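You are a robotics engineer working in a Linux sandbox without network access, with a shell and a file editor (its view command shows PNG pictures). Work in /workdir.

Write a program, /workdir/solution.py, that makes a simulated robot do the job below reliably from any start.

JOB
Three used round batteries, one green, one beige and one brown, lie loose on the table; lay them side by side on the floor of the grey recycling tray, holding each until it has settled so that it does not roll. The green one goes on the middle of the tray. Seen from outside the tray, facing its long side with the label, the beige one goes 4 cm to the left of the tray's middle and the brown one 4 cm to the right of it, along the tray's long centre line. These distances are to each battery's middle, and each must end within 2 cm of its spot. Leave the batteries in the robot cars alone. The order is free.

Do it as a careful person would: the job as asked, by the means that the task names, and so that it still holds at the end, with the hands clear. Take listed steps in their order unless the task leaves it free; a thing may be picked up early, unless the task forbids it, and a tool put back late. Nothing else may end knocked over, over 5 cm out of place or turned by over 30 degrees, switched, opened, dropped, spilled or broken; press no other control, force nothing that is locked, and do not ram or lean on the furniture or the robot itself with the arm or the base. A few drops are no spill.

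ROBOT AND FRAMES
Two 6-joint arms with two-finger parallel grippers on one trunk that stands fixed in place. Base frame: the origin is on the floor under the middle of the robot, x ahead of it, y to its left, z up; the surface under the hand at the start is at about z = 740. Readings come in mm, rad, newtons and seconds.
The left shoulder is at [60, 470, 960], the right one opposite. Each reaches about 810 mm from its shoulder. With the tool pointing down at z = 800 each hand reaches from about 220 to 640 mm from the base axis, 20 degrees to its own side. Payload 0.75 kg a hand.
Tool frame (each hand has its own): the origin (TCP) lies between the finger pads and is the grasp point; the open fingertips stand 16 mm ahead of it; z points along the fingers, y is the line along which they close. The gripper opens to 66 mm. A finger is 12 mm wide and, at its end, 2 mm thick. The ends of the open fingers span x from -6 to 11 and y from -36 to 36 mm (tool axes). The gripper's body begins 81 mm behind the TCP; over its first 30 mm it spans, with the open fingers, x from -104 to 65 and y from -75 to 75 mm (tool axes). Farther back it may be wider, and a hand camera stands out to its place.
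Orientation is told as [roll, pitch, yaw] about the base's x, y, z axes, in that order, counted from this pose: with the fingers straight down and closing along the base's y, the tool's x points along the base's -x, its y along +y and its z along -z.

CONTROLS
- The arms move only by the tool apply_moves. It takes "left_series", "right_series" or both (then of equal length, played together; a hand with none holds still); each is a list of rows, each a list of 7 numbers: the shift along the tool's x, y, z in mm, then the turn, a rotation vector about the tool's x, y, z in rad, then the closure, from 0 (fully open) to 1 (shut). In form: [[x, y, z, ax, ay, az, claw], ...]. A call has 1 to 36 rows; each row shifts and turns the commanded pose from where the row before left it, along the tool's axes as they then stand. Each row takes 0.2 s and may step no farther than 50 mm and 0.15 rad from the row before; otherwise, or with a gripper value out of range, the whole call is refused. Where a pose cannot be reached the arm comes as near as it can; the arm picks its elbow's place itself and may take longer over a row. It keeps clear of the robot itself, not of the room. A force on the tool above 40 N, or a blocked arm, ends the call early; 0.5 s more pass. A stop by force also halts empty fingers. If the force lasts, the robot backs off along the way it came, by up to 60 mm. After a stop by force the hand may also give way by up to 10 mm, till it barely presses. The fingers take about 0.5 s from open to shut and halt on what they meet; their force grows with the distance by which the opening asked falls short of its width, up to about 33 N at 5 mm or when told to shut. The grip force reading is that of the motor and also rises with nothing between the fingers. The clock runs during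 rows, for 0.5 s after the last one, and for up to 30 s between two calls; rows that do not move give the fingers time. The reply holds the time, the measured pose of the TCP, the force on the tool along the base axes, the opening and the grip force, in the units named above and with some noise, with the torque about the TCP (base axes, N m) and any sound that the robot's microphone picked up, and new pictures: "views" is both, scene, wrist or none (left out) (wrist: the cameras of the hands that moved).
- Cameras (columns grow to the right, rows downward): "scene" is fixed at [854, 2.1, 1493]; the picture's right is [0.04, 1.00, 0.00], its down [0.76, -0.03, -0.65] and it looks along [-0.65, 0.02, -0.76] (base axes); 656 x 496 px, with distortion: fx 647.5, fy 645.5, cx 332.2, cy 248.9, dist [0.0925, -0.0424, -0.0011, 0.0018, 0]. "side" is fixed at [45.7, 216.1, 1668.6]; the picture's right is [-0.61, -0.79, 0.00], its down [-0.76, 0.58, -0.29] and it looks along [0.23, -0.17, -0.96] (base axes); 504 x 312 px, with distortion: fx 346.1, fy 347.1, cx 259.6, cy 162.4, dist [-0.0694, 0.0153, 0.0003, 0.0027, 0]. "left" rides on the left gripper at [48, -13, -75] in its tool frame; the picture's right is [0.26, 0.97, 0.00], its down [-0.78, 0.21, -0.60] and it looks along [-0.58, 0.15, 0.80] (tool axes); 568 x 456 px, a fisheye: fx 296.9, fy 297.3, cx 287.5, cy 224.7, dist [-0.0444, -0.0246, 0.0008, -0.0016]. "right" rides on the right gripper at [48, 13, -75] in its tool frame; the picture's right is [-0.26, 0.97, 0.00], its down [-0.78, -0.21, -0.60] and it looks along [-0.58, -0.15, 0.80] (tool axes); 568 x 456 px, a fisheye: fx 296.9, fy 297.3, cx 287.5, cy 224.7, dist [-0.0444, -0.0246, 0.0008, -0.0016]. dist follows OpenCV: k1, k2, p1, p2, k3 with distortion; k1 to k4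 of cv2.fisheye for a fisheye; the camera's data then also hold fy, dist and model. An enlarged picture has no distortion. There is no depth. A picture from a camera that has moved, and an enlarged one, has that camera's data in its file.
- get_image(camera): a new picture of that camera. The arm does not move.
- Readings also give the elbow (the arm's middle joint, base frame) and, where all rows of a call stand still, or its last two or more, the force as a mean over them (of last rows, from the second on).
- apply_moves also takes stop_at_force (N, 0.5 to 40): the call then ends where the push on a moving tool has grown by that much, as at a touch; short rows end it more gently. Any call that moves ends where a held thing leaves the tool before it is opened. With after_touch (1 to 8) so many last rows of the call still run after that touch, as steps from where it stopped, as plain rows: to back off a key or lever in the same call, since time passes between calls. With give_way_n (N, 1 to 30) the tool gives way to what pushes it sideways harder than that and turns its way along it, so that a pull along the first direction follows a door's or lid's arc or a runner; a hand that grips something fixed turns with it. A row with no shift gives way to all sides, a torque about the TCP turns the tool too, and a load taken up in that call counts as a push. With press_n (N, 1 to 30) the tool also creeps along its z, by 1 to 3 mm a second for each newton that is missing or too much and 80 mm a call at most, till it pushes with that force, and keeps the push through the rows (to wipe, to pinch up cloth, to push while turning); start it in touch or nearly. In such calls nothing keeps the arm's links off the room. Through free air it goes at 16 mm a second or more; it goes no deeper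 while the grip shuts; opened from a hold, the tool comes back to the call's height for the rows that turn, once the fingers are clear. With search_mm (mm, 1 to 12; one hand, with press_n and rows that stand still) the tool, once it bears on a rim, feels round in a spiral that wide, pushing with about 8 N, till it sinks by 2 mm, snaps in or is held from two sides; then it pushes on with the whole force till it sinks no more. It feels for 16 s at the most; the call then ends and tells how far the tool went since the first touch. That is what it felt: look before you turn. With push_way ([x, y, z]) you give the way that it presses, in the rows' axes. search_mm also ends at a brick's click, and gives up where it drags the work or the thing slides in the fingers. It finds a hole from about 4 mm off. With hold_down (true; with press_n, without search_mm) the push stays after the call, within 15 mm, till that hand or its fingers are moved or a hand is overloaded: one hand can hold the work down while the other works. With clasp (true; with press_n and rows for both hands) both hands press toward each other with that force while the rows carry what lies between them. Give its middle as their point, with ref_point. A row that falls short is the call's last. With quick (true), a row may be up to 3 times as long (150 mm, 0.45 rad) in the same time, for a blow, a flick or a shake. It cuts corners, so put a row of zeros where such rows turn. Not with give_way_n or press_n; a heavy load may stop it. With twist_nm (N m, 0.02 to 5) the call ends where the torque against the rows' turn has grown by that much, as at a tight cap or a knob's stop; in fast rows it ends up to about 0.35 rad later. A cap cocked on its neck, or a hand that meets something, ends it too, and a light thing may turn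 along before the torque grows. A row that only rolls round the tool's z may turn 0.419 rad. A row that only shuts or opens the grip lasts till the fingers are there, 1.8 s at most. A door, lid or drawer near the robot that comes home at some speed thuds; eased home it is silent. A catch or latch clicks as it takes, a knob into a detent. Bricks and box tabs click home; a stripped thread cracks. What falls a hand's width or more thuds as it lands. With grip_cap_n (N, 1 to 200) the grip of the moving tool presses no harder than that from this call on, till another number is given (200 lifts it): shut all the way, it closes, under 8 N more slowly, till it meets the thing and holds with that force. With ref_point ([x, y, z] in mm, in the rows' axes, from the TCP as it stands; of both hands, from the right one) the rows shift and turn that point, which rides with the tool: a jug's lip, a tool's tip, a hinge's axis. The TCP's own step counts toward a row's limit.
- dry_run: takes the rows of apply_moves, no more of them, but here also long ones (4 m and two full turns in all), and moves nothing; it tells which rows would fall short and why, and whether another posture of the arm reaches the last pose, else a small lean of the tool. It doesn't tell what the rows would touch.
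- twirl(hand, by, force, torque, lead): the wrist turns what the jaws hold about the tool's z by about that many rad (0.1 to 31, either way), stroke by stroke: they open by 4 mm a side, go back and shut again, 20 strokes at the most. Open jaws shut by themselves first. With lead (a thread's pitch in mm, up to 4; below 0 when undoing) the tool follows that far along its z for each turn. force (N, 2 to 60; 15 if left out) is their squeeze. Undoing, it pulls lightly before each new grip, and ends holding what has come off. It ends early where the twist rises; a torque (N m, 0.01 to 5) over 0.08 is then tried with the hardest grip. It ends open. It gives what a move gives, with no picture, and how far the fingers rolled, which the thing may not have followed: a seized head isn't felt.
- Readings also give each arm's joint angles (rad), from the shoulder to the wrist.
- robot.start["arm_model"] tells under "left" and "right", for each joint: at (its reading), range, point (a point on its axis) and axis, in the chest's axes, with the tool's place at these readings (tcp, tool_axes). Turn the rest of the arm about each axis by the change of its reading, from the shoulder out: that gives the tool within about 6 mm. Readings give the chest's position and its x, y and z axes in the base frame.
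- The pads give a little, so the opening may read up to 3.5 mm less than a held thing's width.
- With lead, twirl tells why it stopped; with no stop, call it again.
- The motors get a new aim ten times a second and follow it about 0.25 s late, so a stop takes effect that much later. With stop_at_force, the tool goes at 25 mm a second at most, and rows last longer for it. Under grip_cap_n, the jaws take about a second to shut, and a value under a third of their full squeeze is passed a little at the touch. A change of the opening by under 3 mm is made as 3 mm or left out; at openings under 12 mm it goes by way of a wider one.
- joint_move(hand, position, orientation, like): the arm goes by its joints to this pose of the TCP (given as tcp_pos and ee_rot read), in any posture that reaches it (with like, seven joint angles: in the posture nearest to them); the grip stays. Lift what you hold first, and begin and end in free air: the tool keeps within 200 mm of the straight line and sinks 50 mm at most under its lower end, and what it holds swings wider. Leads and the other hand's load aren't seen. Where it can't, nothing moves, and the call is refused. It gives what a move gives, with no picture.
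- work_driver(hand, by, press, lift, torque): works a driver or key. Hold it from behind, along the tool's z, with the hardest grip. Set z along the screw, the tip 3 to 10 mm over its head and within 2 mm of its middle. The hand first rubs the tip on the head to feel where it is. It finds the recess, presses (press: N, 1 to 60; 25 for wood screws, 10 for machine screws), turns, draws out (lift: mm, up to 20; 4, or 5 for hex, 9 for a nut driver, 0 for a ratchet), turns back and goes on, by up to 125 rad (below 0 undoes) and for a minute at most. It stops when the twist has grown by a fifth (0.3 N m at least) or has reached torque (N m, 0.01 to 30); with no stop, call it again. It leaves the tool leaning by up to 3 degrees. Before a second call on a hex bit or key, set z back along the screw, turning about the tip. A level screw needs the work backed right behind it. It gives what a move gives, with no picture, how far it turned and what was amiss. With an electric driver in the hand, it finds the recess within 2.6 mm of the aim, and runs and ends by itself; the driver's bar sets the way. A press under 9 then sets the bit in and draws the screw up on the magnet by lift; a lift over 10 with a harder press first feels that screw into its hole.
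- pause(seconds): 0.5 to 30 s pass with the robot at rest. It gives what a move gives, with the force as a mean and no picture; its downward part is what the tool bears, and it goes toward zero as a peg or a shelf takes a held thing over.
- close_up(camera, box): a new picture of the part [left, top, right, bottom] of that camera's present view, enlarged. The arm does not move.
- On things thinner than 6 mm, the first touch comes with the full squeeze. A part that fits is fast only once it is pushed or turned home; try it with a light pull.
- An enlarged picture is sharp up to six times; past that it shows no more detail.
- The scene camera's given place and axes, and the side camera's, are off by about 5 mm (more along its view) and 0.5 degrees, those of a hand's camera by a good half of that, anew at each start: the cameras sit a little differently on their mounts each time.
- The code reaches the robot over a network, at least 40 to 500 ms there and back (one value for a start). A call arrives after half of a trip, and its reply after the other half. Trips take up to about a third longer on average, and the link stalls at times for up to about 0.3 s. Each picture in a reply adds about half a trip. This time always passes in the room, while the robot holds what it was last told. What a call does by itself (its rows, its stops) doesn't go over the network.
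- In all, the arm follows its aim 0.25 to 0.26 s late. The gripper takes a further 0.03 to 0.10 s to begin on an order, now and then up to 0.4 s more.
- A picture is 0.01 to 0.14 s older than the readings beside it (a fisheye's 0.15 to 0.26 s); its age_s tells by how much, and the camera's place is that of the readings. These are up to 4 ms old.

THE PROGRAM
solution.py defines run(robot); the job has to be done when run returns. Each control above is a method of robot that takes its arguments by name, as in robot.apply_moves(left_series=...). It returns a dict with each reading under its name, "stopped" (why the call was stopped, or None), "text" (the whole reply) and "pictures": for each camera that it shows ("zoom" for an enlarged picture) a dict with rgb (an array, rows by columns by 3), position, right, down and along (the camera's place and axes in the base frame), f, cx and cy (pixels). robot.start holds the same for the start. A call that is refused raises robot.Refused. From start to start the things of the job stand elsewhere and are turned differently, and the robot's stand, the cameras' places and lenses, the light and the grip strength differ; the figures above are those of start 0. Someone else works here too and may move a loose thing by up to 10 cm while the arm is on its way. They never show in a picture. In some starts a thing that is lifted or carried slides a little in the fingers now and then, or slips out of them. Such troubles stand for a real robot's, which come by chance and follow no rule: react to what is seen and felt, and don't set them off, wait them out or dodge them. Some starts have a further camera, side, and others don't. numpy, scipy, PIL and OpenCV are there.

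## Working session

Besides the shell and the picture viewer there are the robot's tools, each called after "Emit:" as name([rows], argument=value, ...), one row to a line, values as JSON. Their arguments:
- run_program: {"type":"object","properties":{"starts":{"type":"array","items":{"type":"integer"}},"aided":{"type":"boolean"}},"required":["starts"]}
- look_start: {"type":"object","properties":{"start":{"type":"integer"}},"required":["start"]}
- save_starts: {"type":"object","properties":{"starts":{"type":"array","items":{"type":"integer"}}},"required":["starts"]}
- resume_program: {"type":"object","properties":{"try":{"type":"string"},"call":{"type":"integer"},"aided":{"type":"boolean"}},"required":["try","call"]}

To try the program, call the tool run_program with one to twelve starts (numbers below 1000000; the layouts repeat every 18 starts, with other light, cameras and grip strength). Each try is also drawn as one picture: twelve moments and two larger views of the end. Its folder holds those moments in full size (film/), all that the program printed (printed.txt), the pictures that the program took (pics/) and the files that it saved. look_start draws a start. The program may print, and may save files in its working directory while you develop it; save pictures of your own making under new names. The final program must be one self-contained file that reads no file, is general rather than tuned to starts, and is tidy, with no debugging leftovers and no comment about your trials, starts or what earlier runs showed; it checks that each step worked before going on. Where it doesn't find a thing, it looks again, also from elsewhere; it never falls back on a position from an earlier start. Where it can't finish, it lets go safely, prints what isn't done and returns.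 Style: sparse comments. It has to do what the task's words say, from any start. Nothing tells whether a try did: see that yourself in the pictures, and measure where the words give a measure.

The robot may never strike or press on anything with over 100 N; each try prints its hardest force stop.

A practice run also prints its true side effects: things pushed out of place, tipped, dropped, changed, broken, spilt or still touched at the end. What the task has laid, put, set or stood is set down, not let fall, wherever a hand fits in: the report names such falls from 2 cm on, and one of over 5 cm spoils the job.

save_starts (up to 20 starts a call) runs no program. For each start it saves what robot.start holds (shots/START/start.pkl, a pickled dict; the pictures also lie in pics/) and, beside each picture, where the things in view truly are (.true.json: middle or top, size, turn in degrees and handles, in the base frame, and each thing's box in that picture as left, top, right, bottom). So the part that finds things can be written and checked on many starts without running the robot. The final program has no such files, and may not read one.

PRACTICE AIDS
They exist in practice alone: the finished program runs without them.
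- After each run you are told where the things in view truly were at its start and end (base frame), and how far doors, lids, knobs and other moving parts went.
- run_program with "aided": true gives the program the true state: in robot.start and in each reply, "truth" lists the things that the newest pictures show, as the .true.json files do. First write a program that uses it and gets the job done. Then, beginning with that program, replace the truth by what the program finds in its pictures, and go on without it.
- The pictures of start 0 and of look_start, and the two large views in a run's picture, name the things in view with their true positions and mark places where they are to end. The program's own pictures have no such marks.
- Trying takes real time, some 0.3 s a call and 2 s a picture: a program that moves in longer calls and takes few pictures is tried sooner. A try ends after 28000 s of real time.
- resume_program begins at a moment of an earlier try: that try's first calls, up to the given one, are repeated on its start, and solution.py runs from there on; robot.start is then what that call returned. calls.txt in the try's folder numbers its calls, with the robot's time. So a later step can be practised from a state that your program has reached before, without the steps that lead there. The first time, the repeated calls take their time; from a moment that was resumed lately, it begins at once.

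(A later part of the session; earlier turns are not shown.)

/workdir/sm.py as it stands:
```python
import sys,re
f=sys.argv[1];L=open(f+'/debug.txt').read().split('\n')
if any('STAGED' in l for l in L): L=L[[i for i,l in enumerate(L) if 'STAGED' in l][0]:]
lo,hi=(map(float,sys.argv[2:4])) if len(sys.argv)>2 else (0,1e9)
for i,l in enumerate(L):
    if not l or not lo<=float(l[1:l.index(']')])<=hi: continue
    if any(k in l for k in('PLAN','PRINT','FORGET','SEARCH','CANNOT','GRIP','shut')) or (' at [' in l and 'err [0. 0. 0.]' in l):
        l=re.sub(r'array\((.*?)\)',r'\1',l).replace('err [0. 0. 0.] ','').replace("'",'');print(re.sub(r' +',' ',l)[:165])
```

```bash
cd /workdir; ls; cat build.sh; wc -l src/*.py; python sm.py runs/028_start225 | head -80
```

```text
build.sh
cache.py
dv.py
ed.py
er.py
geo.py
kin.py
lg.py
mos.py
ov.py
pics
pnp.py
runs
short.sh
shots
sm.py
solution.py
src
src_v1
src_v2
src_v3
src_v4
start0
t1.py
t10.py
t11.py
t12.py
t13.py
t14.py
t15.py
t16.py
t17.py
t18.py
t19.py
t2.py
t20.py
t21.py
t22.py
t23.py
t24.py
t25.py
t26.py
t27.py
t28.py
t29.py
t3.py
t4.py
t5.py
t6.py
t7.py
t8.py
t9.py
tv.py
cd /workdir; { cat src/head.py src/motion.py; printf '\n\n'; cat src/vision.py src/job.py; [ "$1" = final ] || cat src/debug.py; } > solution.py; python -m pyflakes solution.py 2>/dev/null; python -c "import ast;ast.parse(open('solution.py').read())"
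   52 src/debug.py
   65 src/exp1.py
   22 src/exp2.py
   17 src/exp3.py
   24 src/exp4.py
   45 src/head.py
  427 src/job.py
  247 src/motion.py
  174 src/motion_old.py
   32 src/stage.py
  278 src/vision.py
 1383 total
[30] PLAN (beige, left, 0.1, 0, [ 0., -0.], -87, [ 0., -0.], 15, None, 0.0, [0., 0.], 34, 0.0)
[41] GRIP 0.0 [0. 0.] 34 0.0 room 57.0
[67] #7 at [288.9 269.1 747.4] gap 34 sag -1.7 {beige: [287.7 267.4] 93d s0.77 off[ 1.6 -1.3]} 
[70] shut [289.7 269.2 747.7] gap 13.0
[130] PLAN (brown, right, 4.8, 0, [ 0., -0.], 89, [ 0., -0.], 90, [294. -24.] 90d s1.00, 0.0, [0., 0.], 34, 0.0)
[144] GRIP 0.0 [0. 0.] 34 0.0 room 35.1
[169] #18 at [ 366. -160.7 748.3] gap 34 sag -0.9 {brown: [ 367.3 -158.9] 91d s0.66 off[-1.7 1.3]} {beige}
[172] shut [ 366.2 -160.5 748.8] gap 13.0
[221] PLAN (brown, left, 0.1, -3, [-3., 0.], -91, [ 0.9, -2.8], 18, None, 0.0, [0., 0.], 34, 0.0)
[236] GRIP 0.0 [0. 0.] 34 0.0 room 42.9
[257] #27 at [293. -21.3 745.9] gap 34 sag -3.1 {brown: [293. -24.] 93d s0.72 off[ 2.6 -0.2]} {beige}
[260] shut [293.1 -21.6 746.1] gap 13.0
[312] PLAN (green, right, 4.9, 0, [ 0., -0.], 90, [ 0., -0.], 90, [318. -24.] 90d s1.00, 0.0, [0., 0.], 34, 0.0)
[326] GRIP 0.0 [0. 0.] 34 0.0 room 171.0
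[338] #37 at [ 446.9 -111.7 765.8] gap 34 sag 16.7 {green: [ 443.9 -118.9] 91d s0.31 off[ 7.2 -3.1]} {brown, beige}
[341] shut [ 447.3 -111.3 766.2] gap 0.0
[343] PRINT Setback: the fingers did not close on the green battery
[350] PLAN (green, right, 11.0, 0, [ 0., -0.], 1, [ 0., -0.], 90, [318. -24.] 90d s1.00, 1.57, [0., 0.], 63, 6.0)
[364] GRIP 1.57 [0. 0.] 63 6.0 room 149.2
[388] #44 at [ 439.2 -115.5 749.1] gap 63 sag 0.0 {green: [ 439.2 -114.4] 92d s0.72 off[-1.1 0.1]} {brown, beige}
[391] shut [ 439.5 -115. 749.4] gap 49.0
[447] PLAN (green, left, 0.5, -3, [-3., -3.], 1, [ 0.9, -2.9], 17, None, 0.0, [0., 0.], 34, 0.0)
[466] GRIP 0.0 [0. 0.] 34 0.0 room 38.3
[490] #55 at [317.9 -18.9 746. ] gap 34 sag -3.5 {green: [320.3 -20.8] -176d s0.87 off[ 2.2 -2.1]} {brown, beige}
[493] shut [318.7 -20.2 746.5] gap 13.0
[545] PRINT The green battery lies on its spot.
[545] PRINT The brown battery lies on its spot.
[545] PRINT The beige battery lies on its spot.
```

```bash
cd /workdir; cat src/head.py src/motion.py
```

```text
"""Lay the green, beige and brown batteries side by side in the grey recycling tray."""
import copy
import functools
import itertools
import re
from collections import defaultdict, namedtuple

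import cv2
import numpy as np
from numpy.linalg import norm
from scipy.ndimage import map_coordinates, shift
from scipy.spatial.transform import Rotation

UP = np.array([0.0, 0.0, 1.0])
TABLE = 740.0
WORK_AREA = (150, 700), (-600, 600)
TRAY_LENGTH, TRAY_WIDTH, TRAY_HEIGHT = 150.0, 110.0, 22.0
CELL_LENGTH, CELL_RADIUS = 50.0, 7.0
CELL_HEIGHT = TABLE + CELL_RADIUS + 2  # between lying on the table and on the tray's floor
SPOTS = {"green": 0.0, "brown": 40.0, "beige": -40.0}  # to the right, seen facing the label
NAMES = ("tray", *SPOTS)
TOLERANCE = 12.0
EASY = 6.0  # the cost above which other ways to move a battery are weighed

GRASP_AHEAD = 9.0
FULL_OPENING = 66.0
FRICTION = 4.5  # the least push that is read while a hand sinks through free air
REACH = 592.0  # shoulder to wrist
TRUNK = 181.0  # x of the beam that carries the arms
PITCHES = np.radians(np.arange(-30, 31, 3))
ROLLS = np.radians(np.arange(-21, 22, 3))
HIGH, HOVER, CARRY, LOW, NEAR = 125.0, 75.0, 55.0, 30.0, 15.0

Thing = namedtuple("Thing", "place heading score error misfit", defaults=(1.0, (0.0, 0.0, 0.0), 0.0))
Plan = namedtuple("Plan", "cost arm name grip pitch pick put relay")
Grip = namedtuple("Grip", "cost skew shift opening")

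# By skew against the battery: cost, shift along and across it, and opening.
# A grip askew or by the ends only serves to fetch a battery from a tight place.
GRIPS = {
    0.0: [(0, 0, 0, 34), (0.7, 0, 0, 27)] + [(2, along, across, 28) for along in (-12, 0, 12) for across in (-3, 3)],
    np.pi / 2: [(6 + abs(across) / 8, 0, across, 63) for across in (0, -4, 4)],
    **{np.pi / 2 + skew: [(9, 0, across, 66) for across in (-2, 2)] for skew in (-0.25, 0.25)},
    **{skew: [(10, 0, 0, 34 + 22 * abs(skew))] for skew in (-0.9, -0.45, 0.45, 0.9)},
}
# ---------------------------------------------------------------- arms

def unit(angle):
    return np.array([np.cos(angle), np.sin(angle), 0.0])


def level(vector):
    return unit(np.arctan2(vector[1], vector[0]))


def wrap(angle, period=2 * np.pi):
    return (angle + period / 2) % period - period / 2


def turn(vector):
    return cv2.Rodrigues(np.asarray(vector, float))[0]


def turn_vector(matrix):
    return Rotation.from_matrix(matrix).as_rotvec()


def hand_axes(heading, pitch=0.0, roll=0.0):
    """Tool axes for a battery along `heading`, tipped about the closing line and about the battery."""
    return turn(UP * heading) @ turn([roll, 0, 0]) @ turn([0, pitch, 0]) @ np.diag([-1.0, 1, -1])


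def split_axes(axes):
    """The lean (a level rotation vector) and the heading that make up these tool axes."""
    way = np.cross(-UP, axes[:, 2])
    lean = way * np.arctan2(norm(way), -axes[2, 2]) / max(norm(way), 1e-9)
    ahead = turn(-lean) @ -axes[:, 0]
    return lean, np.arctan2(ahead[1], ahead[0])


class Setback(Exception):
    """A step did not work out; the job looks again and carries on."""


class Arm:
    """One arm. Its poses are those of the grasp point, where a held battery's middle lies."""

    JOINTS = [0, 1, 3, 4, 5, 6]

    def __init__(self, robot, side):
        self.robot, self.side = robot, side
        self.sign = 1 if side == "left" else -1
        model = robot.start["arm_model"][side]
        chest = np.array(robot.start["chest position"], float)
        self.zero, points, pins = (np.array(model[key], float)[self.JOINTS] for key in ("at", "point", "axis"))
        self.points, self.pins = chest + points, pins / norm(pins, axis=1, keepdims=True)
        self.tool = Rotation.from_matrix(np.array(model["tool_axes"]).T).as_matrix()
        self.tip = chest + model["tcp"] + GRASP_AHEAD * self.tool[:, 2]
        self.shoulder = self.points[1]
        self.forearm = norm(self.tip - self.points[4])
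        self.read(robot.start)
        self.command = self.aim = (self.place, self.axes)
        self.opening = FULL_OPENING
        self.sag = 0.0
        self.in_step = False

    def read(self, reply):
        self.axes = Rotation.from_euler("xyz", reply[self.side + "_ee_rot"]).as_matrix() @ hand_axes(0)
        self.place = reply[self.side + "_tcp_pos"] + GRASP_AHEAD * self.axes[:, 2]
        self.gap = reply[self.side + "_finger_gap"]
        self.push = reply.get(self.side + "_mean force", reply[self.side + "_force"])[2]
        self.joints = np.array(reply[self.side + "_joint angles"])[self.JOINTS]
        short = max(map(float, re.findall(r"short by ([\d.]+) mm", reply["text"])), default=0)
        if reply["stopped"] or short > 2:
            self.command = self.aim = (self.place, self.axes)
            self.in_step = False
            raise Setback(f"the {self.side} arm was stopped: {reply['stopped'] or 'it fell short'}")
        if short:
            self.in_step = False

    def forward(self, joints):
        spin, offset, points, pins = np.eye(3), np.zeros(3), [], []
        for point, pin, angle in zip(self.points, self.pins, joints - self.zero):
            points.append(spin @ point + offset)
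            pins.append(spin @ pin)
            step = turn(pins[-1] * angle)
            spin, offset = step @ spin, step @ (offset - points[-1]) + points[-1]
        place = spin @ self.tip + offset
        return place, spin @ self.tool, np.vstack([np.cross(pins, place - points).T, np.transpose(pins)])

    def inverse(self, place, axes, joints):
        for _ in range(60):
            at, at_axes, jacobian = self.forward(joints)
            miss = np.r_[place - at, turn_vector(axes @ at_axes.T)]
            if norm(miss[:3]) < 0.02 and norm(miss[3:]) < 1e-4:
                return joints
            step = np.linalg.lstsq(jacobian, miss, rcond=None)[0]
            joints = joints + step * min(1, 0.3 / abs(step).max())
        raise Setback(f"a pose is out of the {self.side} arm's reach")

    def dead_band(self, place):
        """How far each joint's command has to lead it, against friction and weight, to turn it down and up."""
        lever = norm((place - self.shoulder)[:2])
        return np.array([[-2.5, -0.083 * lever, -17, -2.5, -4, -4], [2.5, -2, 1, 2.5, 5, 4]]) / 1000

    def bearing(self, place):
        return np.arctan2(*(place - self.shoulder)[1::-1])

    def stretch(self, place, axes):
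        return norm(place - self.forearm * axes[:, 2] - self.shoulder)

    def wrist_turn(self, place, axes):
        return wrap(split_axes(axes)[1] - self.bearing(place))

    def strains(self, place, heading, margin=0.0):
        """The cost of holding a battery that lies here, for each pitch, way round and roll."""
        pitch, yaw, roll = np.meshgrid(PITCHES, [heading, heading + np.pi], ROLLS, indexing="ij")
        ahead, aside = -np.sin(pitch), np.sin(roll) * np.cos(pitch)
        pointing = np.stack([ahead * np.cos(yaw) - aside * np.sin(yaw), ahead * np.sin(yaw) + aside * np.cos(yaw),
                             -np.cos(roll) * np.cos(pitch)], axis=-1)
        reach = REACH - norm(place - self.forearm * pointing - self.shoulder, axis=-1)
        lean, along, across = -pointing[..., 0], abs(np.cos(yaw) * np.cos(pitch)), abs(np.sin(yaw) * np.cos(roll))
        fingers, body = 50 * lean - 19 * along - 55 * across, 140 * lean - 62 - 11 * across
        trunk = place[0] + np.minimum(fingers, body) - TRUNK
        wrist = abs(wrap(yaw - self.bearing(place)))
        cost = ((roll / 0.11) ** 2 + (pitch / 0.28) ** 2 + (wrist / 2.2) ** 4
                + (np.maximum(47 - reach, 0) / 18) ** 2 + (np.maximum(20 - trunk, 0) / 12) ** 2)
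        return np.where((np.minimum(reach, trunk) >= margin) & (wrist < 2.7), cost, np.inf)

    def holds(self, thing, margin=0.0, stay=False):
        """For each pitch, the least cost of holding a battery that lies so, and the heading and roll for it."""
        costs = self.strains(thing.place, thing.heading, margin)
        if stay:
            costs[:, int(unit(thing.heading) @ self.aim[1][:, 0] < 0)] += 3
        flips, rolls = np.divmod(costs.reshape(len(PITCHES), -1).argmin(axis=1), len(ROLLS))
        return costs.min(axis=(1, 2)), thing.heading + np.pi * flips, ROLLS[rolls]

    def within_reach(self, place, axes):
        return place - max(self.stretch(place, axes) - REACH, 0) * unit(self.bearing(place)), axes

    def above(self, place, axes, height):
        """A pose over a place: first straight up, then back along the fingers."""
        return self.within_reach(place + (min(height, LOW) + self.sag) * UP - max(height - LOW, 0) * axes[:, 2], axes)

    def line(self, start, end, shares):
        """Poses along a straight line, turning the way that the wrist allows."""
        leans = [split_axes(axes)[0] for _, axes in (start, end)]
        headings = [self.bearing(place) + self.wrist_turn(place, axes) for place, axes in (start, end)]
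        return [(start[0] + s * (end[0] - start[0]),
                 turn(leans[0] + s * (leans[1] - leans[0])) @ hand_axes(headings[0] + s * (headings[1] - headings[0])))
                for s in shares]

    def rows(self, poses, longest=48.0, widest=0.145):
        rows, (place, axes) = [], self.command
        tcp = place - GRASP_AHEAD * axes[:, 2]
        for place, new_axes in poses:
            new_tcp = place - GRASP_AHEAD * new_axes[:, 2]
            slide, spin = axes.T @ (new_tcp - tcp), turn_vector(axes.T @ new_axes)
            parts = int(max(norm(slide) / longest, norm(spin) / widest)) + 1
            for part in range(parts):
                step = np.r_[turn(-spin * part / parts) @ slide / parts, spin / parts, 1 - self.opening / FULL_OPENING]
                rows.append(step.tolist())
            tcp, axes = new_tcp, new_axes
        return rows

    def can_follow(self, poses):
        path = [pose for leg in zip([self.command] + poses, poses) for pose in self.line(*leg, (0.33, 0.67, 1))]
        reply = self.robot.dry_run(**{self.side + "_series": self.rows(path, np.inf, np.inf)})
        return "short" not in reply["text"]

    def play(self, poses):
        rows = self.rows(poses)
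        for first in range(0, len(rows), 36):
            self.read(self.robot.apply_moves(**{self.side + "_series": rows[first:first + 36]}))
        self.command = poses[-1]

    def synchronise(self):
        """Rows are steps from the commanded pose, which is unknown at the start and after a stop."""
        pose = (self.place, self.axes)
        self.read(self.robot.joint_move(
            hand=self.side, position=(self.place - GRASP_AHEAD * self.axes[:, 2]).tolist(),
            orientation=Rotation.from_matrix(self.axes @ hand_axes(0)).as_euler("xyz").tolist(),
            like=np.insert(self.joints, 2, 0).tolist()))
        self.command = self.aim = pose
        self.in_step = True

    def move(self, place, axes=None, step=30.0, start=None):
        """Go straight to a pose, leading each joint through its dead band."""
        end = (np.array(place, float), self.aim[1] if axes is None else axes)
        start = start or (self.place, self.axes)
        swing = abs(self.wrist_turn(*end) + self.bearing(end[0]) - self.wrist_turn(*start) - self.bearing(start[0]))
        count = int(max(norm(end[0] - start[0]) / step, swing / 0.12, norm(turn_vector(end[1] @ start[1].T)) / 0.1)) + 1
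        shares = np.arange(1, count + 1) / count
        if count > 2:
            shares = np.r_[0.4 / count, shares[:-1], 1 - 0.3 / count, 1]
        joints = self.inverse(*start, self.joints)
        lead = self.inverse(*self.command, joints) - joints
        poses = []
        for pose in self.line(start, end, shares):
            ahead = self.inverse(*pose, joints)
            lead = np.clip(lead + 12 * (ahead - joints), *self.dead_band(pose[0]))
            joints = ahead
            poses.append(self.forward(joints + lead)[:2])
        self.play(poses + poses[-1:] * 2)
        self.aim = end

    def rise(self, height):
        missing = CELL_HEIGHT + self.sag + height - self.place[2]
        if missing > 5:
            self.move(*self.above(self.place - self.sag * UP, self.aim[1], missing), step=12)

    def park(self):
        home = np.array([330.0, self.sign * 430, TABLE + 190])
        if norm(self.place - home) > 20:
            self.rise(HOVER)
            self.opening = FULL_OPENING
            self.move(home, hand_axes(-self.sign * 1.0), step=40)
        self.sag = 0.0

    def holding(self):
        return self.opening == 0 and self.gap > 4

    def grip(self, opening, wait=3, rise=0.0):
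        self.opening = opening
        self.play([(self.command[0] + rise * UP, self.command[1])] * wait)

    def feel_down(self):
        """Sink in small steps till the hand stalls and the push grows past what the joints' friction explains."""
        pushes, stalls = [self.push], 0
        while stalls == 0 or (self.push < max(min(pushes[-4:]), FRICTION) + 3.5 and stalls < 7):
            if self.aim[0][2] < CELL_HEIGHT - 30:
                raise Setback("the hand met no surface")
            height = self.place[2]
            self.move(self.aim[0] - 2 * UP, start=self.aim)
            stalls = stalls + 1 if height - self.place[2] < 1 else 0
            pushes += [self.push] * (stalls == 0)

    def ease_off(self):
        """Draw the shoulder up till the hand just stirs, so that moving fingers drag nothing along."""
        height, joints = self.place[2], self.inverse(self.place, self.axes, self.joints)
        lead = self.dead_band(self.place).mean(axis=0)
        for _ in range(16):
            self.play([self.forward(joints + lead)[:2]] * 3)
            if self.place[2] > height + 0.5:
                break
            lead[1] -= 0.003
        self.aim = (self.place, self.aim[1])

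    def note_surface(self):
        """With the fingertips on a surface, learn how far the hand hangs below its reading."""
        tips = self.place[2] + 7 * self.axes[2, 2] - abs(self.axes[2, :2]) @ [6, self.gap / 2 + 3]
        self.sag = tips + CELL_RADIUS - CELL_HEIGHT
```

```bash
cd /workdir; cat src/job.py
```

```text
# ---------------------------------------------------------------- the job

def offset(thing, places):
    """How far places lie from a thing's middle, along it and across it."""
    return ((places - thing.place) @ turn(UP * thing.heading))[..., :2]


def spot(tray, name):
    return Thing(np.r_[(tray.place + SPOTS[name] * unit(tray.heading))[:2], CELL_HEIGHT], tray.heading + np.pi / 2)


def turned(thing, angle):
    return thing._replace(heading=thing.heading + angle)


def handle(cell, grip):
    return Thing(cell.place + grip.shift, cell.heading + grip.skew)


def plan_move(arm, name, cell, grip, goal, margin=0.0, stay=False):
    """Both ends share their pitch, so that the battery is level at either."""
    ends = arm.holds(handle(cell, grip), margin, stay), arm.holds(goal, margin)
    costs = ends[0][0] + ends[1][0] + grip.cost
    pitch = costs.argmin()
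    pick, put = (hand_axes(headings[pitch], PITCHES[pitch], rolls[pitch]) for _, headings, rolls in ends)
    return Plan(costs[pitch], arm, name, grip, pitch, pick, put, None)


class Job:
    def __init__(self, robot):
        self.robot = robot
        self.arms = {side: Arm(robot, side) for side in ("left", "right")}
        self.cameras = [camera for camera in robot.start["pictures"] if camera not in self.arms]
        self.known = {}
        self.stale = {name: [] for name in NAMES}
        self.settled, self.laid = set(), set()
        self.label_read = False
        self.origin = None
        self.misses = []
        self.searches = self.balks = 0
        self.overview = []

    # -------- looking

    def look(self, camera):
        return View(self.robot.get_image(camera=camera)["pictures"][camera], self.arms.get(camera))

    def forget(self, name):
        self.known.pop(name, None)
        self.laid.discard(name)
        if name == "tray":
            self.laid.clear()
            self.label_read = False

    def take_in(self, views, names):
        """Take over new sightings of things that are unknown or no longer where they were."""
        for name in names:
            old = self.known.get(name)
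            seen = [thing for view in views for thing in ([view.tray(old)] if name == "tray" else view.cells[name])]
            seen = [thing for thing in seen if thing and (not old or agree(old, thing, 150, np.pi))]
            if old and any(agree(old, thing) for thing in seen):
                continue
            seen = [thing for thing in seen if not any(agree(thing, stale) for stale in self.stale[name])]
            if seen:
                self.forget(name)
                self.known[name] = max(seen, key=lambda thing: thing.score)
                self.stale[name].append(self.known[name])

    def survey(self):
        self.overview = [self.look(camera) for camera in self.cameras]
        self.take_in(self.overview, NAMES)

    def search(self):
        """Sweep the table with the hands' cameras till something that is missing turns up."""
        missing = [name for name in NAMES if name not in self.known]
        for distance, angle in ((470, 0.95), (450, 0.4), (300, 0.7), (330, 0.0)):
            for arm in self.arms.values():
                way = -arm.sign * angle
                arm.move(arm.shoulder * [1, 1, 0] + distance * unit(way) + (TABLE + 160) * UP, hand_axes(way))
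                self.take_in([self.look(camera) for camera in (arm.side, *self.cameras)], missing)
                arm.park()
                if any(name in self.known for name in missing):
                    return
        self.searches += 1
        for name in missing:
            self.stale[name].clear()

    def sight_tray(self, view):
        """Follow the tray in a close view."""
        tray = view.tray(self.known["tray"], anywhere=False)
        if tray:
            if not agree(tray, self.known["tray"]):
                self.forget("tray")
            self.known["tray"] = tray
        return tray

    def label_poses(self):
        """Poses from which a hand's camera faces a long wall, the best for each wall first."""
        tray, options = self.known["tray"], {1: [], -1: []}
        for arm, side, pitch, skew in itertools.product(self.arms.values(), options, (0.3, 0.15, 0), (0, 0.35, -0.35)):
            out = tray.heading + side * np.pi / 2
            pose = tray.place + (90 - 75 * pitch) * unit(out) + 68 * UP, hand_axes(out + np.pi + skew, -pitch)
            if arm.stretch(*pose) < REACH - 10 and abs(arm.wrist_turn(*pose)) < 2.7:
                options[side].append((abs(skew) - 4 * pitch + arm.stretch(*pose) / 1000, arm, pose))
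        ranked = [(cost + 2 * rank, arm, pose) for poses in options.values()
                  for rank, (cost, arm, pose) in enumerate(sorted(poses, key=lambda option: option[0]))]
        ranked.sort(key=lambda option: option[0])
        return itertools.islice(((arm, pose) for _, arm, pose in ranked if arm.can_follow([pose])), 4)

    def read_label(self):
        """Turn the tray's heading so that it points to the right for someone facing the label."""
        old = self.known["tray"]
        trays = [(view, view.tray(old)) for view in self.overview]
        vote = sum(view.label_vote(tray) for view, tray in trays if tray and agree(tray, old))
        for arm, pose in self.label_poses() if abs(vote) < 0.8 else ():
            arm.move(*pose)
            view = self.look(arm.side)
            arm.park()
            tray = view.tray(old, anywhere=False)
            if tray and not agree(tray, old, 70, 0.6):
                self.known["tray"] = tray
                raise Setback("the tray is not where it was seen")
            vote += view.label_vote(tray) if tray else 0
            if abs(vote) >= 0.8:
                break
        if abs(vote) < 0.4:
            self.forget("tray")
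            raise Setback("the tray's label could not be made out")
        self.known["tray"] = turned(old, np.pi * (vote < 0))
        self.label_read = True

    def glance(self, arm):
        """The batteries near the hand; over the tray, also note which of them are on their spots."""
        view, tray = self.look(arm.side), None
        if norm((arm.place - self.known["tray"].place)[:2]) < 110 and arm.place[2] > CELL_HEIGHT + LOW + 20:
            tray = self.sight_tray(view)
        found = (view.corrected(tray.error) if tray else view).cells
        cells = {name: max(seen, key=lambda cell: cell.score) for name, seen in found.items() if seen}
        for name, cell in cells.items():
            if tray and self.label_read and norm(offset(tray, cell.place)) < 90:
                self.known[name] = cell
                self.laid.discard(name)
                if name in self.settled and agree(cell, spot(tray, name), TOLERANCE):
                    self.laid.add(name)
        return cells

    def watch(self, arm, name):
        """A battery as the hand's camera shows it once it lies still, or None."""
        last = self.glance(arm).get(name)
        for _ in range(8):
            self.robot.pause(seconds=0.6)
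            cell = self.glance(arm).get(name)
            if not cell and not last:
                return None
            if cell and last and agree(cell, last, 1.2, 0.06):
                self.known[name] = cell
                return cell
            last = cell
        self.laid.discard(name)
        raise Setback(f"the {name} battery does not lie still")

    # -------- planning

    def blocked(self, name):
        goal = spot(self.known["tray"], name)
        others = [self.known[other] for other in SPOTS if other != name and other in self.known]
        return any((abs(offset(goal, cell.place + end * unit(cell.heading))) < [34, 22]).all()
                   for cell in others for end in (-22, -11, 0, 11, 22))

    def finger_room(self, name, grip):
        """How far the space between the open fingers' backs keeps from the tray's walls and the other batteries."""
        cell, tray, half = self.known[name], self.known["tray"], grip.opening / 2 + 6
        place, heading = handle(cell, grip)[:2]
        points = place + [turn(UP * heading) @ [x, y, 0] for x in (-7, 7) for y in np.linspace(-half, half, 15)]

        def outside(thing, length, width, places=points):
            return (abs(offset(thing, places)) - [length / 2, width / 2]).max(axis=-1)

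        if outside(tray, TRAY_LENGTH, TRAY_WIDTH, cell.place) < 0:
            walls = -outside(tray, TRAY_LENGTH - 6, TRAY_WIDTH - 6)
        else:
            walls = outside(tray, TRAY_LENGTH + 10, TRAY_WIDTH + 10)
        others = [self.known[other] for other in SPOTS if other != name and other in self.known]
        return np.min([walls] + [outside(other, CELL_LENGTH, 2 * CELL_RADIUS) for other in others])

    def grip_for(self, name, skew=0.0):
        """The grip with this skew that has most room and has failed least on the battery where it lies."""
        cell, grips = self.known[name], []
        missed = [grip for where, grip in self.misses if grip.skew == skew and agree(where, cell, 20)]
        for cost, along, across, opening in GRIPS[skew]:
            grip = Grip(cost, skew, turn(UP * cell.heading) @ [along, across, 0], opening)
            cost += sum(10 if norm(grip.shift - other.shift) < 2.5 else 4 for other in missed)
            room = min(self.finger_room(name, grip), 20)
            grips.append(grip._replace(cost=cost + (max(5 - room, 0) / 2) ** 2 + (20 - room) / 20))
        return min(grips, key=lambda grip: grip.cost)

    def plan_relay(self, name, onward):
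        """A move to free table; with `onward`, to where an arm can take the battery on to its spot."""
        cell, tray, pitch = self.known[name], self.known["tray"], 3
        points = grid(*WORK_AREA, TABLE, pitch)
        own = (abs(offset(cell, points)) < [38, 24]).all(axis=2)
        clear_of_tray = (abs(offset(tray, points)) > [TRAY_LENGTH / 2, TRAY_WIDTH / 2]).any(axis=2)
        free = [np.pad((view.bare(points, pitch) | own) & clear_of_tray, 1).astype(np.uint8) for view in self.overview]
        room = pitch * np.max([cv2.distanceTransform(mask, cv2.DIST_L2, 5)[1:-1, 1:-1] for mask in free], axis=0)
        grips = {skew: self.grip_for(name, skew) for skew in GRIPS}
        sources = [(arm, skew, arm.holds(handle(cell, grip), 5)[0] + grip.cost)
                   for arm in self.arms.values() for skew, grip in grips.items()]
        goals = [(arm, arm.holds(spot(tray, name), 8)[0]) for arm in self.arms.values()]
        options = defaultdict(list)
        for index in 4 * np.argwhere(room[::4, ::4] > 32):
            place = np.r_[points[tuple(index)][:2], CELL_HEIGHT]
            if onward and max(norm(place - arm.shoulder) for arm in self.arms.values()) > REACH + 130:
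                continue
            for heading in np.arange(6) * np.pi / 6:
                ends = index + np.outer([1, -1], unit(heading)[:2]) * CELL_LENGTH / 2 / pitch
                spare = min(room[tuple(index)] - 20, map_coordinates(room, ends.T, order=1).min() - CELL_RADIUS)
                if spare < 12:
                    continue
                here = {arm: arm.strains(place, heading, 10).min(axis=(1, 2)) for arm in self.arms.values()}
                cost = (max(36 - spare, 0) / 8) ** 2 + norm(place - cell.place) / 200 + 4
                cost += min((here[arm] + costs).min() for arm, costs in goals) if onward else 0
                for arm, skew, costs in sources:
                    options[arm, skew].append((cost + (here[arm] + costs).min(), Thing(place, heading)))
        for (arm, skew), relays in options.items():
            cost, relay = min(relays, key=lambda option: option[0])
            yield plan_move(arm, name, cell, grips[skew], relay)._replace(cost=cost, relay=relay)

    def choose(self):
        """The easiest move that brings a battery nearer its spot, or None."""
        todo = [name for name in SPOTS if name in self.known and name not in self.laid]
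        ready = [name for name in todo if not self.blocked(name)]
        plans = [plan_move(arm, name, self.known[name], self.grip_for(name), spot(self.known["tray"], name), 8)
                 for name in ready for arm in self.arms.values()]
        if min((plan.cost for plan in plans), default=np.inf) > EASY:
            inside = [name for name in todo if norm(offset(self.known["tray"], self.known[name].place)) < 80]
            plans += [plan for name in ready or inside for plan in self.plan_relay(name, bool(ready))]
        return next((plan for plan in sorted(plans, key=lambda plan: plan.cost) if self.feasible(plan)), None)

    def feasible(self, plan):
        start, end = self.known[plan.name].place + plan.grip.shift, self.goal(plan).place
        path = [plan.arm.above(start, plan.pick, HOVER), (start - 8 * UP, plan.pick), (start + CARRY * UP, plan.pick),
                (end + CARRY * UP, plan.put), (end - 4 * UP, plan.put)]
        return np.isfinite(plan.cost) and plan.arm.can_follow(path)

    def goal(self, plan):
        return plan.relay or spot(self.known["tray"], plan.name)

    # -------- handling

    def line_up(self, plan):
        """Bring the open fingers over the battery by the hand's camera; None if it is already on its spot."""
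        arm, name, height = plan.arm, plan.name, HOVER
        for _ in range(9):
            aim, grip = self.known[name], plan.grip
            arm.move(*arm.above(aim.place + grip.shift, plan.pick, height), step=30 if height > LOW else 15)
            cell = self.watch(arm, name)
            if name in self.laid:
                return None
            if not cell:
                if height == HIGH:
                    self.forget(name)
                    raise Setback(f"the {name} battery is not where it was seen")
                height = HOVER if height == LOW else HIGH
                arm.rise(CARRY)
                arm.opening = FULL_OPENING
                continue
            if height > LOW:
                grip = self.grip_for(name, grip.skew)
            elif agree(cell, aim, 6, 0.08) and (abs(offset(cell, arm.place - grip.shift)) < [5, 2.5]).all():
                return plan
            cramped = grip.cost > plan.grip.cost + 5
            plan = plan_move(arm, name, cell, grip, self.goal(plan), stay=True)._replace(relay=plan.relay)
            if cramped or plan.cost >= (np.inf if agree(cell, aim) else EASY):
                raise Setback(f"the {name} battery needs another approach")
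            if agree(cell, aim, 25, 0.3) and norm(turn_vector(plan.pick @ arm.axes.T)) < 0.4 and height < HIGH:
                height, arm.opening = LOW, grip.opening
            else:
                height = HOVER
                arm.rise(HOVER)
        raise Setback(f"the hand could not be lined up with the {name} battery")

    def straddle(self, arm, name, grip):
        """Bring the fingertips down on both sides of the battery."""
        cell = self.known[name]
        for _ in range(3):
            arm.move(*arm.above(cell.place + grip.shift, arm.aim[1], NEAR), step=8)
            arm.feel_down()
            arm.ease_off()
            arm.note_surface()
            seen = self.glance(arm).get(name, cell)
            if arm.sag > 19 or not agree(seen, cell, 25, 0.25):
                break
            cell = self.known[name] = seen
            if (abs(offset(cell, arm.place)) < [max(13, 10 + norm(grip.shift)), 6.5]).all():
                return cell
            arm.move(arm.place + LOW * UP, step=8)
        raise Setback(f"the fingers did not come down on both sides of the {name} battery")

    def pick(self, plan):
        """Lift the battery, and tell how far its middle lies from the fingers along the tool's x."""
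        arm, name, grip = plan.arm, plan.name, plan.grip
        self.misses.append((self.known[name], grip))
        cell = self.straddle(arm, name, grip)
        self.origin = name, cell, arm.place - arm.sag * UP, arm.aim[1]
        arm.grip(0, 5)
        for _ in range(3):
            if arm.gap > 2 * CELL_RADIUS + 2:
                arm.move(arm.place + 1.5 * UP)
        if not 2 * CELL_RADIUS - 4 < arm.gap < (CELL_LENGTH if grip.skew else 2 * CELL_RADIUS) + 2:
            arm.grip(grip.opening)
            raise Setback(f"the fingers did not close on the {name} battery")
        self.misses.pop()
        self.settled.discard(name)
        del self.known[name]
        self.stale[name] = [other for view in self.overview for other in view.cells[name]
                            if not agree(other, cell, angle=np.pi)]
        inset = (cell.place - arm.place) @ level(arm.axes[:, 0])
        arm.move(arm.place + CARRY * UP, step=10)
        return inset

    def carry(self, plan, inset):
        """Bring the battery over its goal, following the tray by the hand's camera."""
        arm, height = plan.arm, CARRY
        for attempt in range(6):
            goal = self.goal(plan)
            costs, headings, rolls = arm.holds(goal, stay=attempt > 0)
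            if not np.isfinite(costs[plan.pitch]):
                raise Setback(f"the {plan.name} battery's spot needs another grip")
            axes = hand_axes(headings[plan.pitch], PITCHES[plan.pitch], rolls[plan.pitch])
            aside = inset * level(axes[:, 0])
            arm.move(*arm.within_reach(goal.place - aside + (height + arm.sag) * UP, axes), step=24)
            if not arm.holding():
                raise Setback(f"the {plan.name} battery slipped out")
            if plan.relay:
                return goal.place - aside, axes
            if not self.sight_tray(self.look(arm.side)):
                self.take_in([self.look(camera) for camera in self.cameras], ["tray"])
                height = min(height + 15, HOVER + 10)
            elif agree(self.goal(plan), goal, 6 + 2 * attempt, 0.06 + 0.03 * attempt):
                return self.goal(plan).place - aside, axes
        raise Setback("the tray could not be made out from above")

    def set_down(self, arm, place, axes, highest=np.inf):
        arm.move(*arm.above(place, axes, NEAR + 3), step=8)
        arm.feel_down()
        if arm.place[2] > CELL_HEIGHT + max(arm.sag, 0) + highest:
            self.balks += 1
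            raise Setback("something is under the battery")
        self.robot.pause(seconds=1.0)
        arm.ease_off()
        # The fingers stay close on both sides till the battery has come to rest.
        width = arm.gap
        arm.grip(width + 6, 8)
        arm.grip(width + 13, 4, rise=10 * abs(axes[2, 1]))
        arm.move(arm.place - 20 * axes[:, 2], step=5)
        arm.rise(CARRY)
        arm.opening = FULL_OPENING

    def transfer(self, plan):
        plan = self.line_up(plan)
        if plan:
            place, axes = self.carry(plan, self.pick(plan))
            self.set_down(plan.arm, place, axes, highest=14 + 8 * self.balks)
            self.settled.add(plan.name)
            self.known[plan.name] = self.goal(plan)
            plan.arm.move(*plan.arm.above(place, axes, HOVER + 15))
            self.watch(plan.arm, plan.name)

    def clear_hands(self):
        """Put back what a hand still holds and take both hands out of the way."""
        for arm in self.arms.values():
            if not arm.in_step:
                if "tray" in self.known and norm(arm.place - self.known["tray"].place) < 150:
                    self.laid.clear()
                if arm.place[2] < CELL_HEIGHT + LOW:
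                    arm.play([(arm.place + LOW * share * UP, arm.axes) for share in (0.3, 0.6, 1, 1)])
                arm.synchronise()
            if arm.holding():
                name, cell, place, axes = self.origin
                arm.rise(CARRY)
                arm.move(place + (CARRY + arm.sag) * UP, axes, step=24)
                self.set_down(arm, place, axes)
                self.known[name] = cell
            arm.park()

    def advance(self):
        """One round of looking and acting. False when there is nothing more to do."""
        self.clear_hands()
        self.survey()
        if len(self.laid) == len(SPOTS):
            return False
        if len(self.known) < len(NAMES) and self.searches < 2:
            self.search()
            return True
        if "tray" not in self.known:
            return False
        if not self.label_read:
            self.read_label()
        plan = self.choose()
        if plan:
            self.transfer(plan)
            return True
        out_of_reach = [name for name in SPOTS if name in self.known and name not in self.laid]
        for name in out_of_reach:
            self.forget(name)
        return bool(out_of_reach)


def run(robot):
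    job = Job(robot)
    job.take_in([View(robot.start["pictures"][camera]) for camera in job.cameras], NAMES)
    for _ in range(30):
        try:
            if not job.advance():
                break
        except (Setback, robot.Refused) as setback:
            print(f"Setback: {setback}")
    for _ in range(2):
        try:
            job.clear_hands()
            break
        except (Setback, robot.Refused) as setback:
            print(f"Setback: {setback}")
    for name in SPOTS:
        print(f"The {name} battery lies on its spot." if name in job.laid else f"Not done: the {name} battery.")
```

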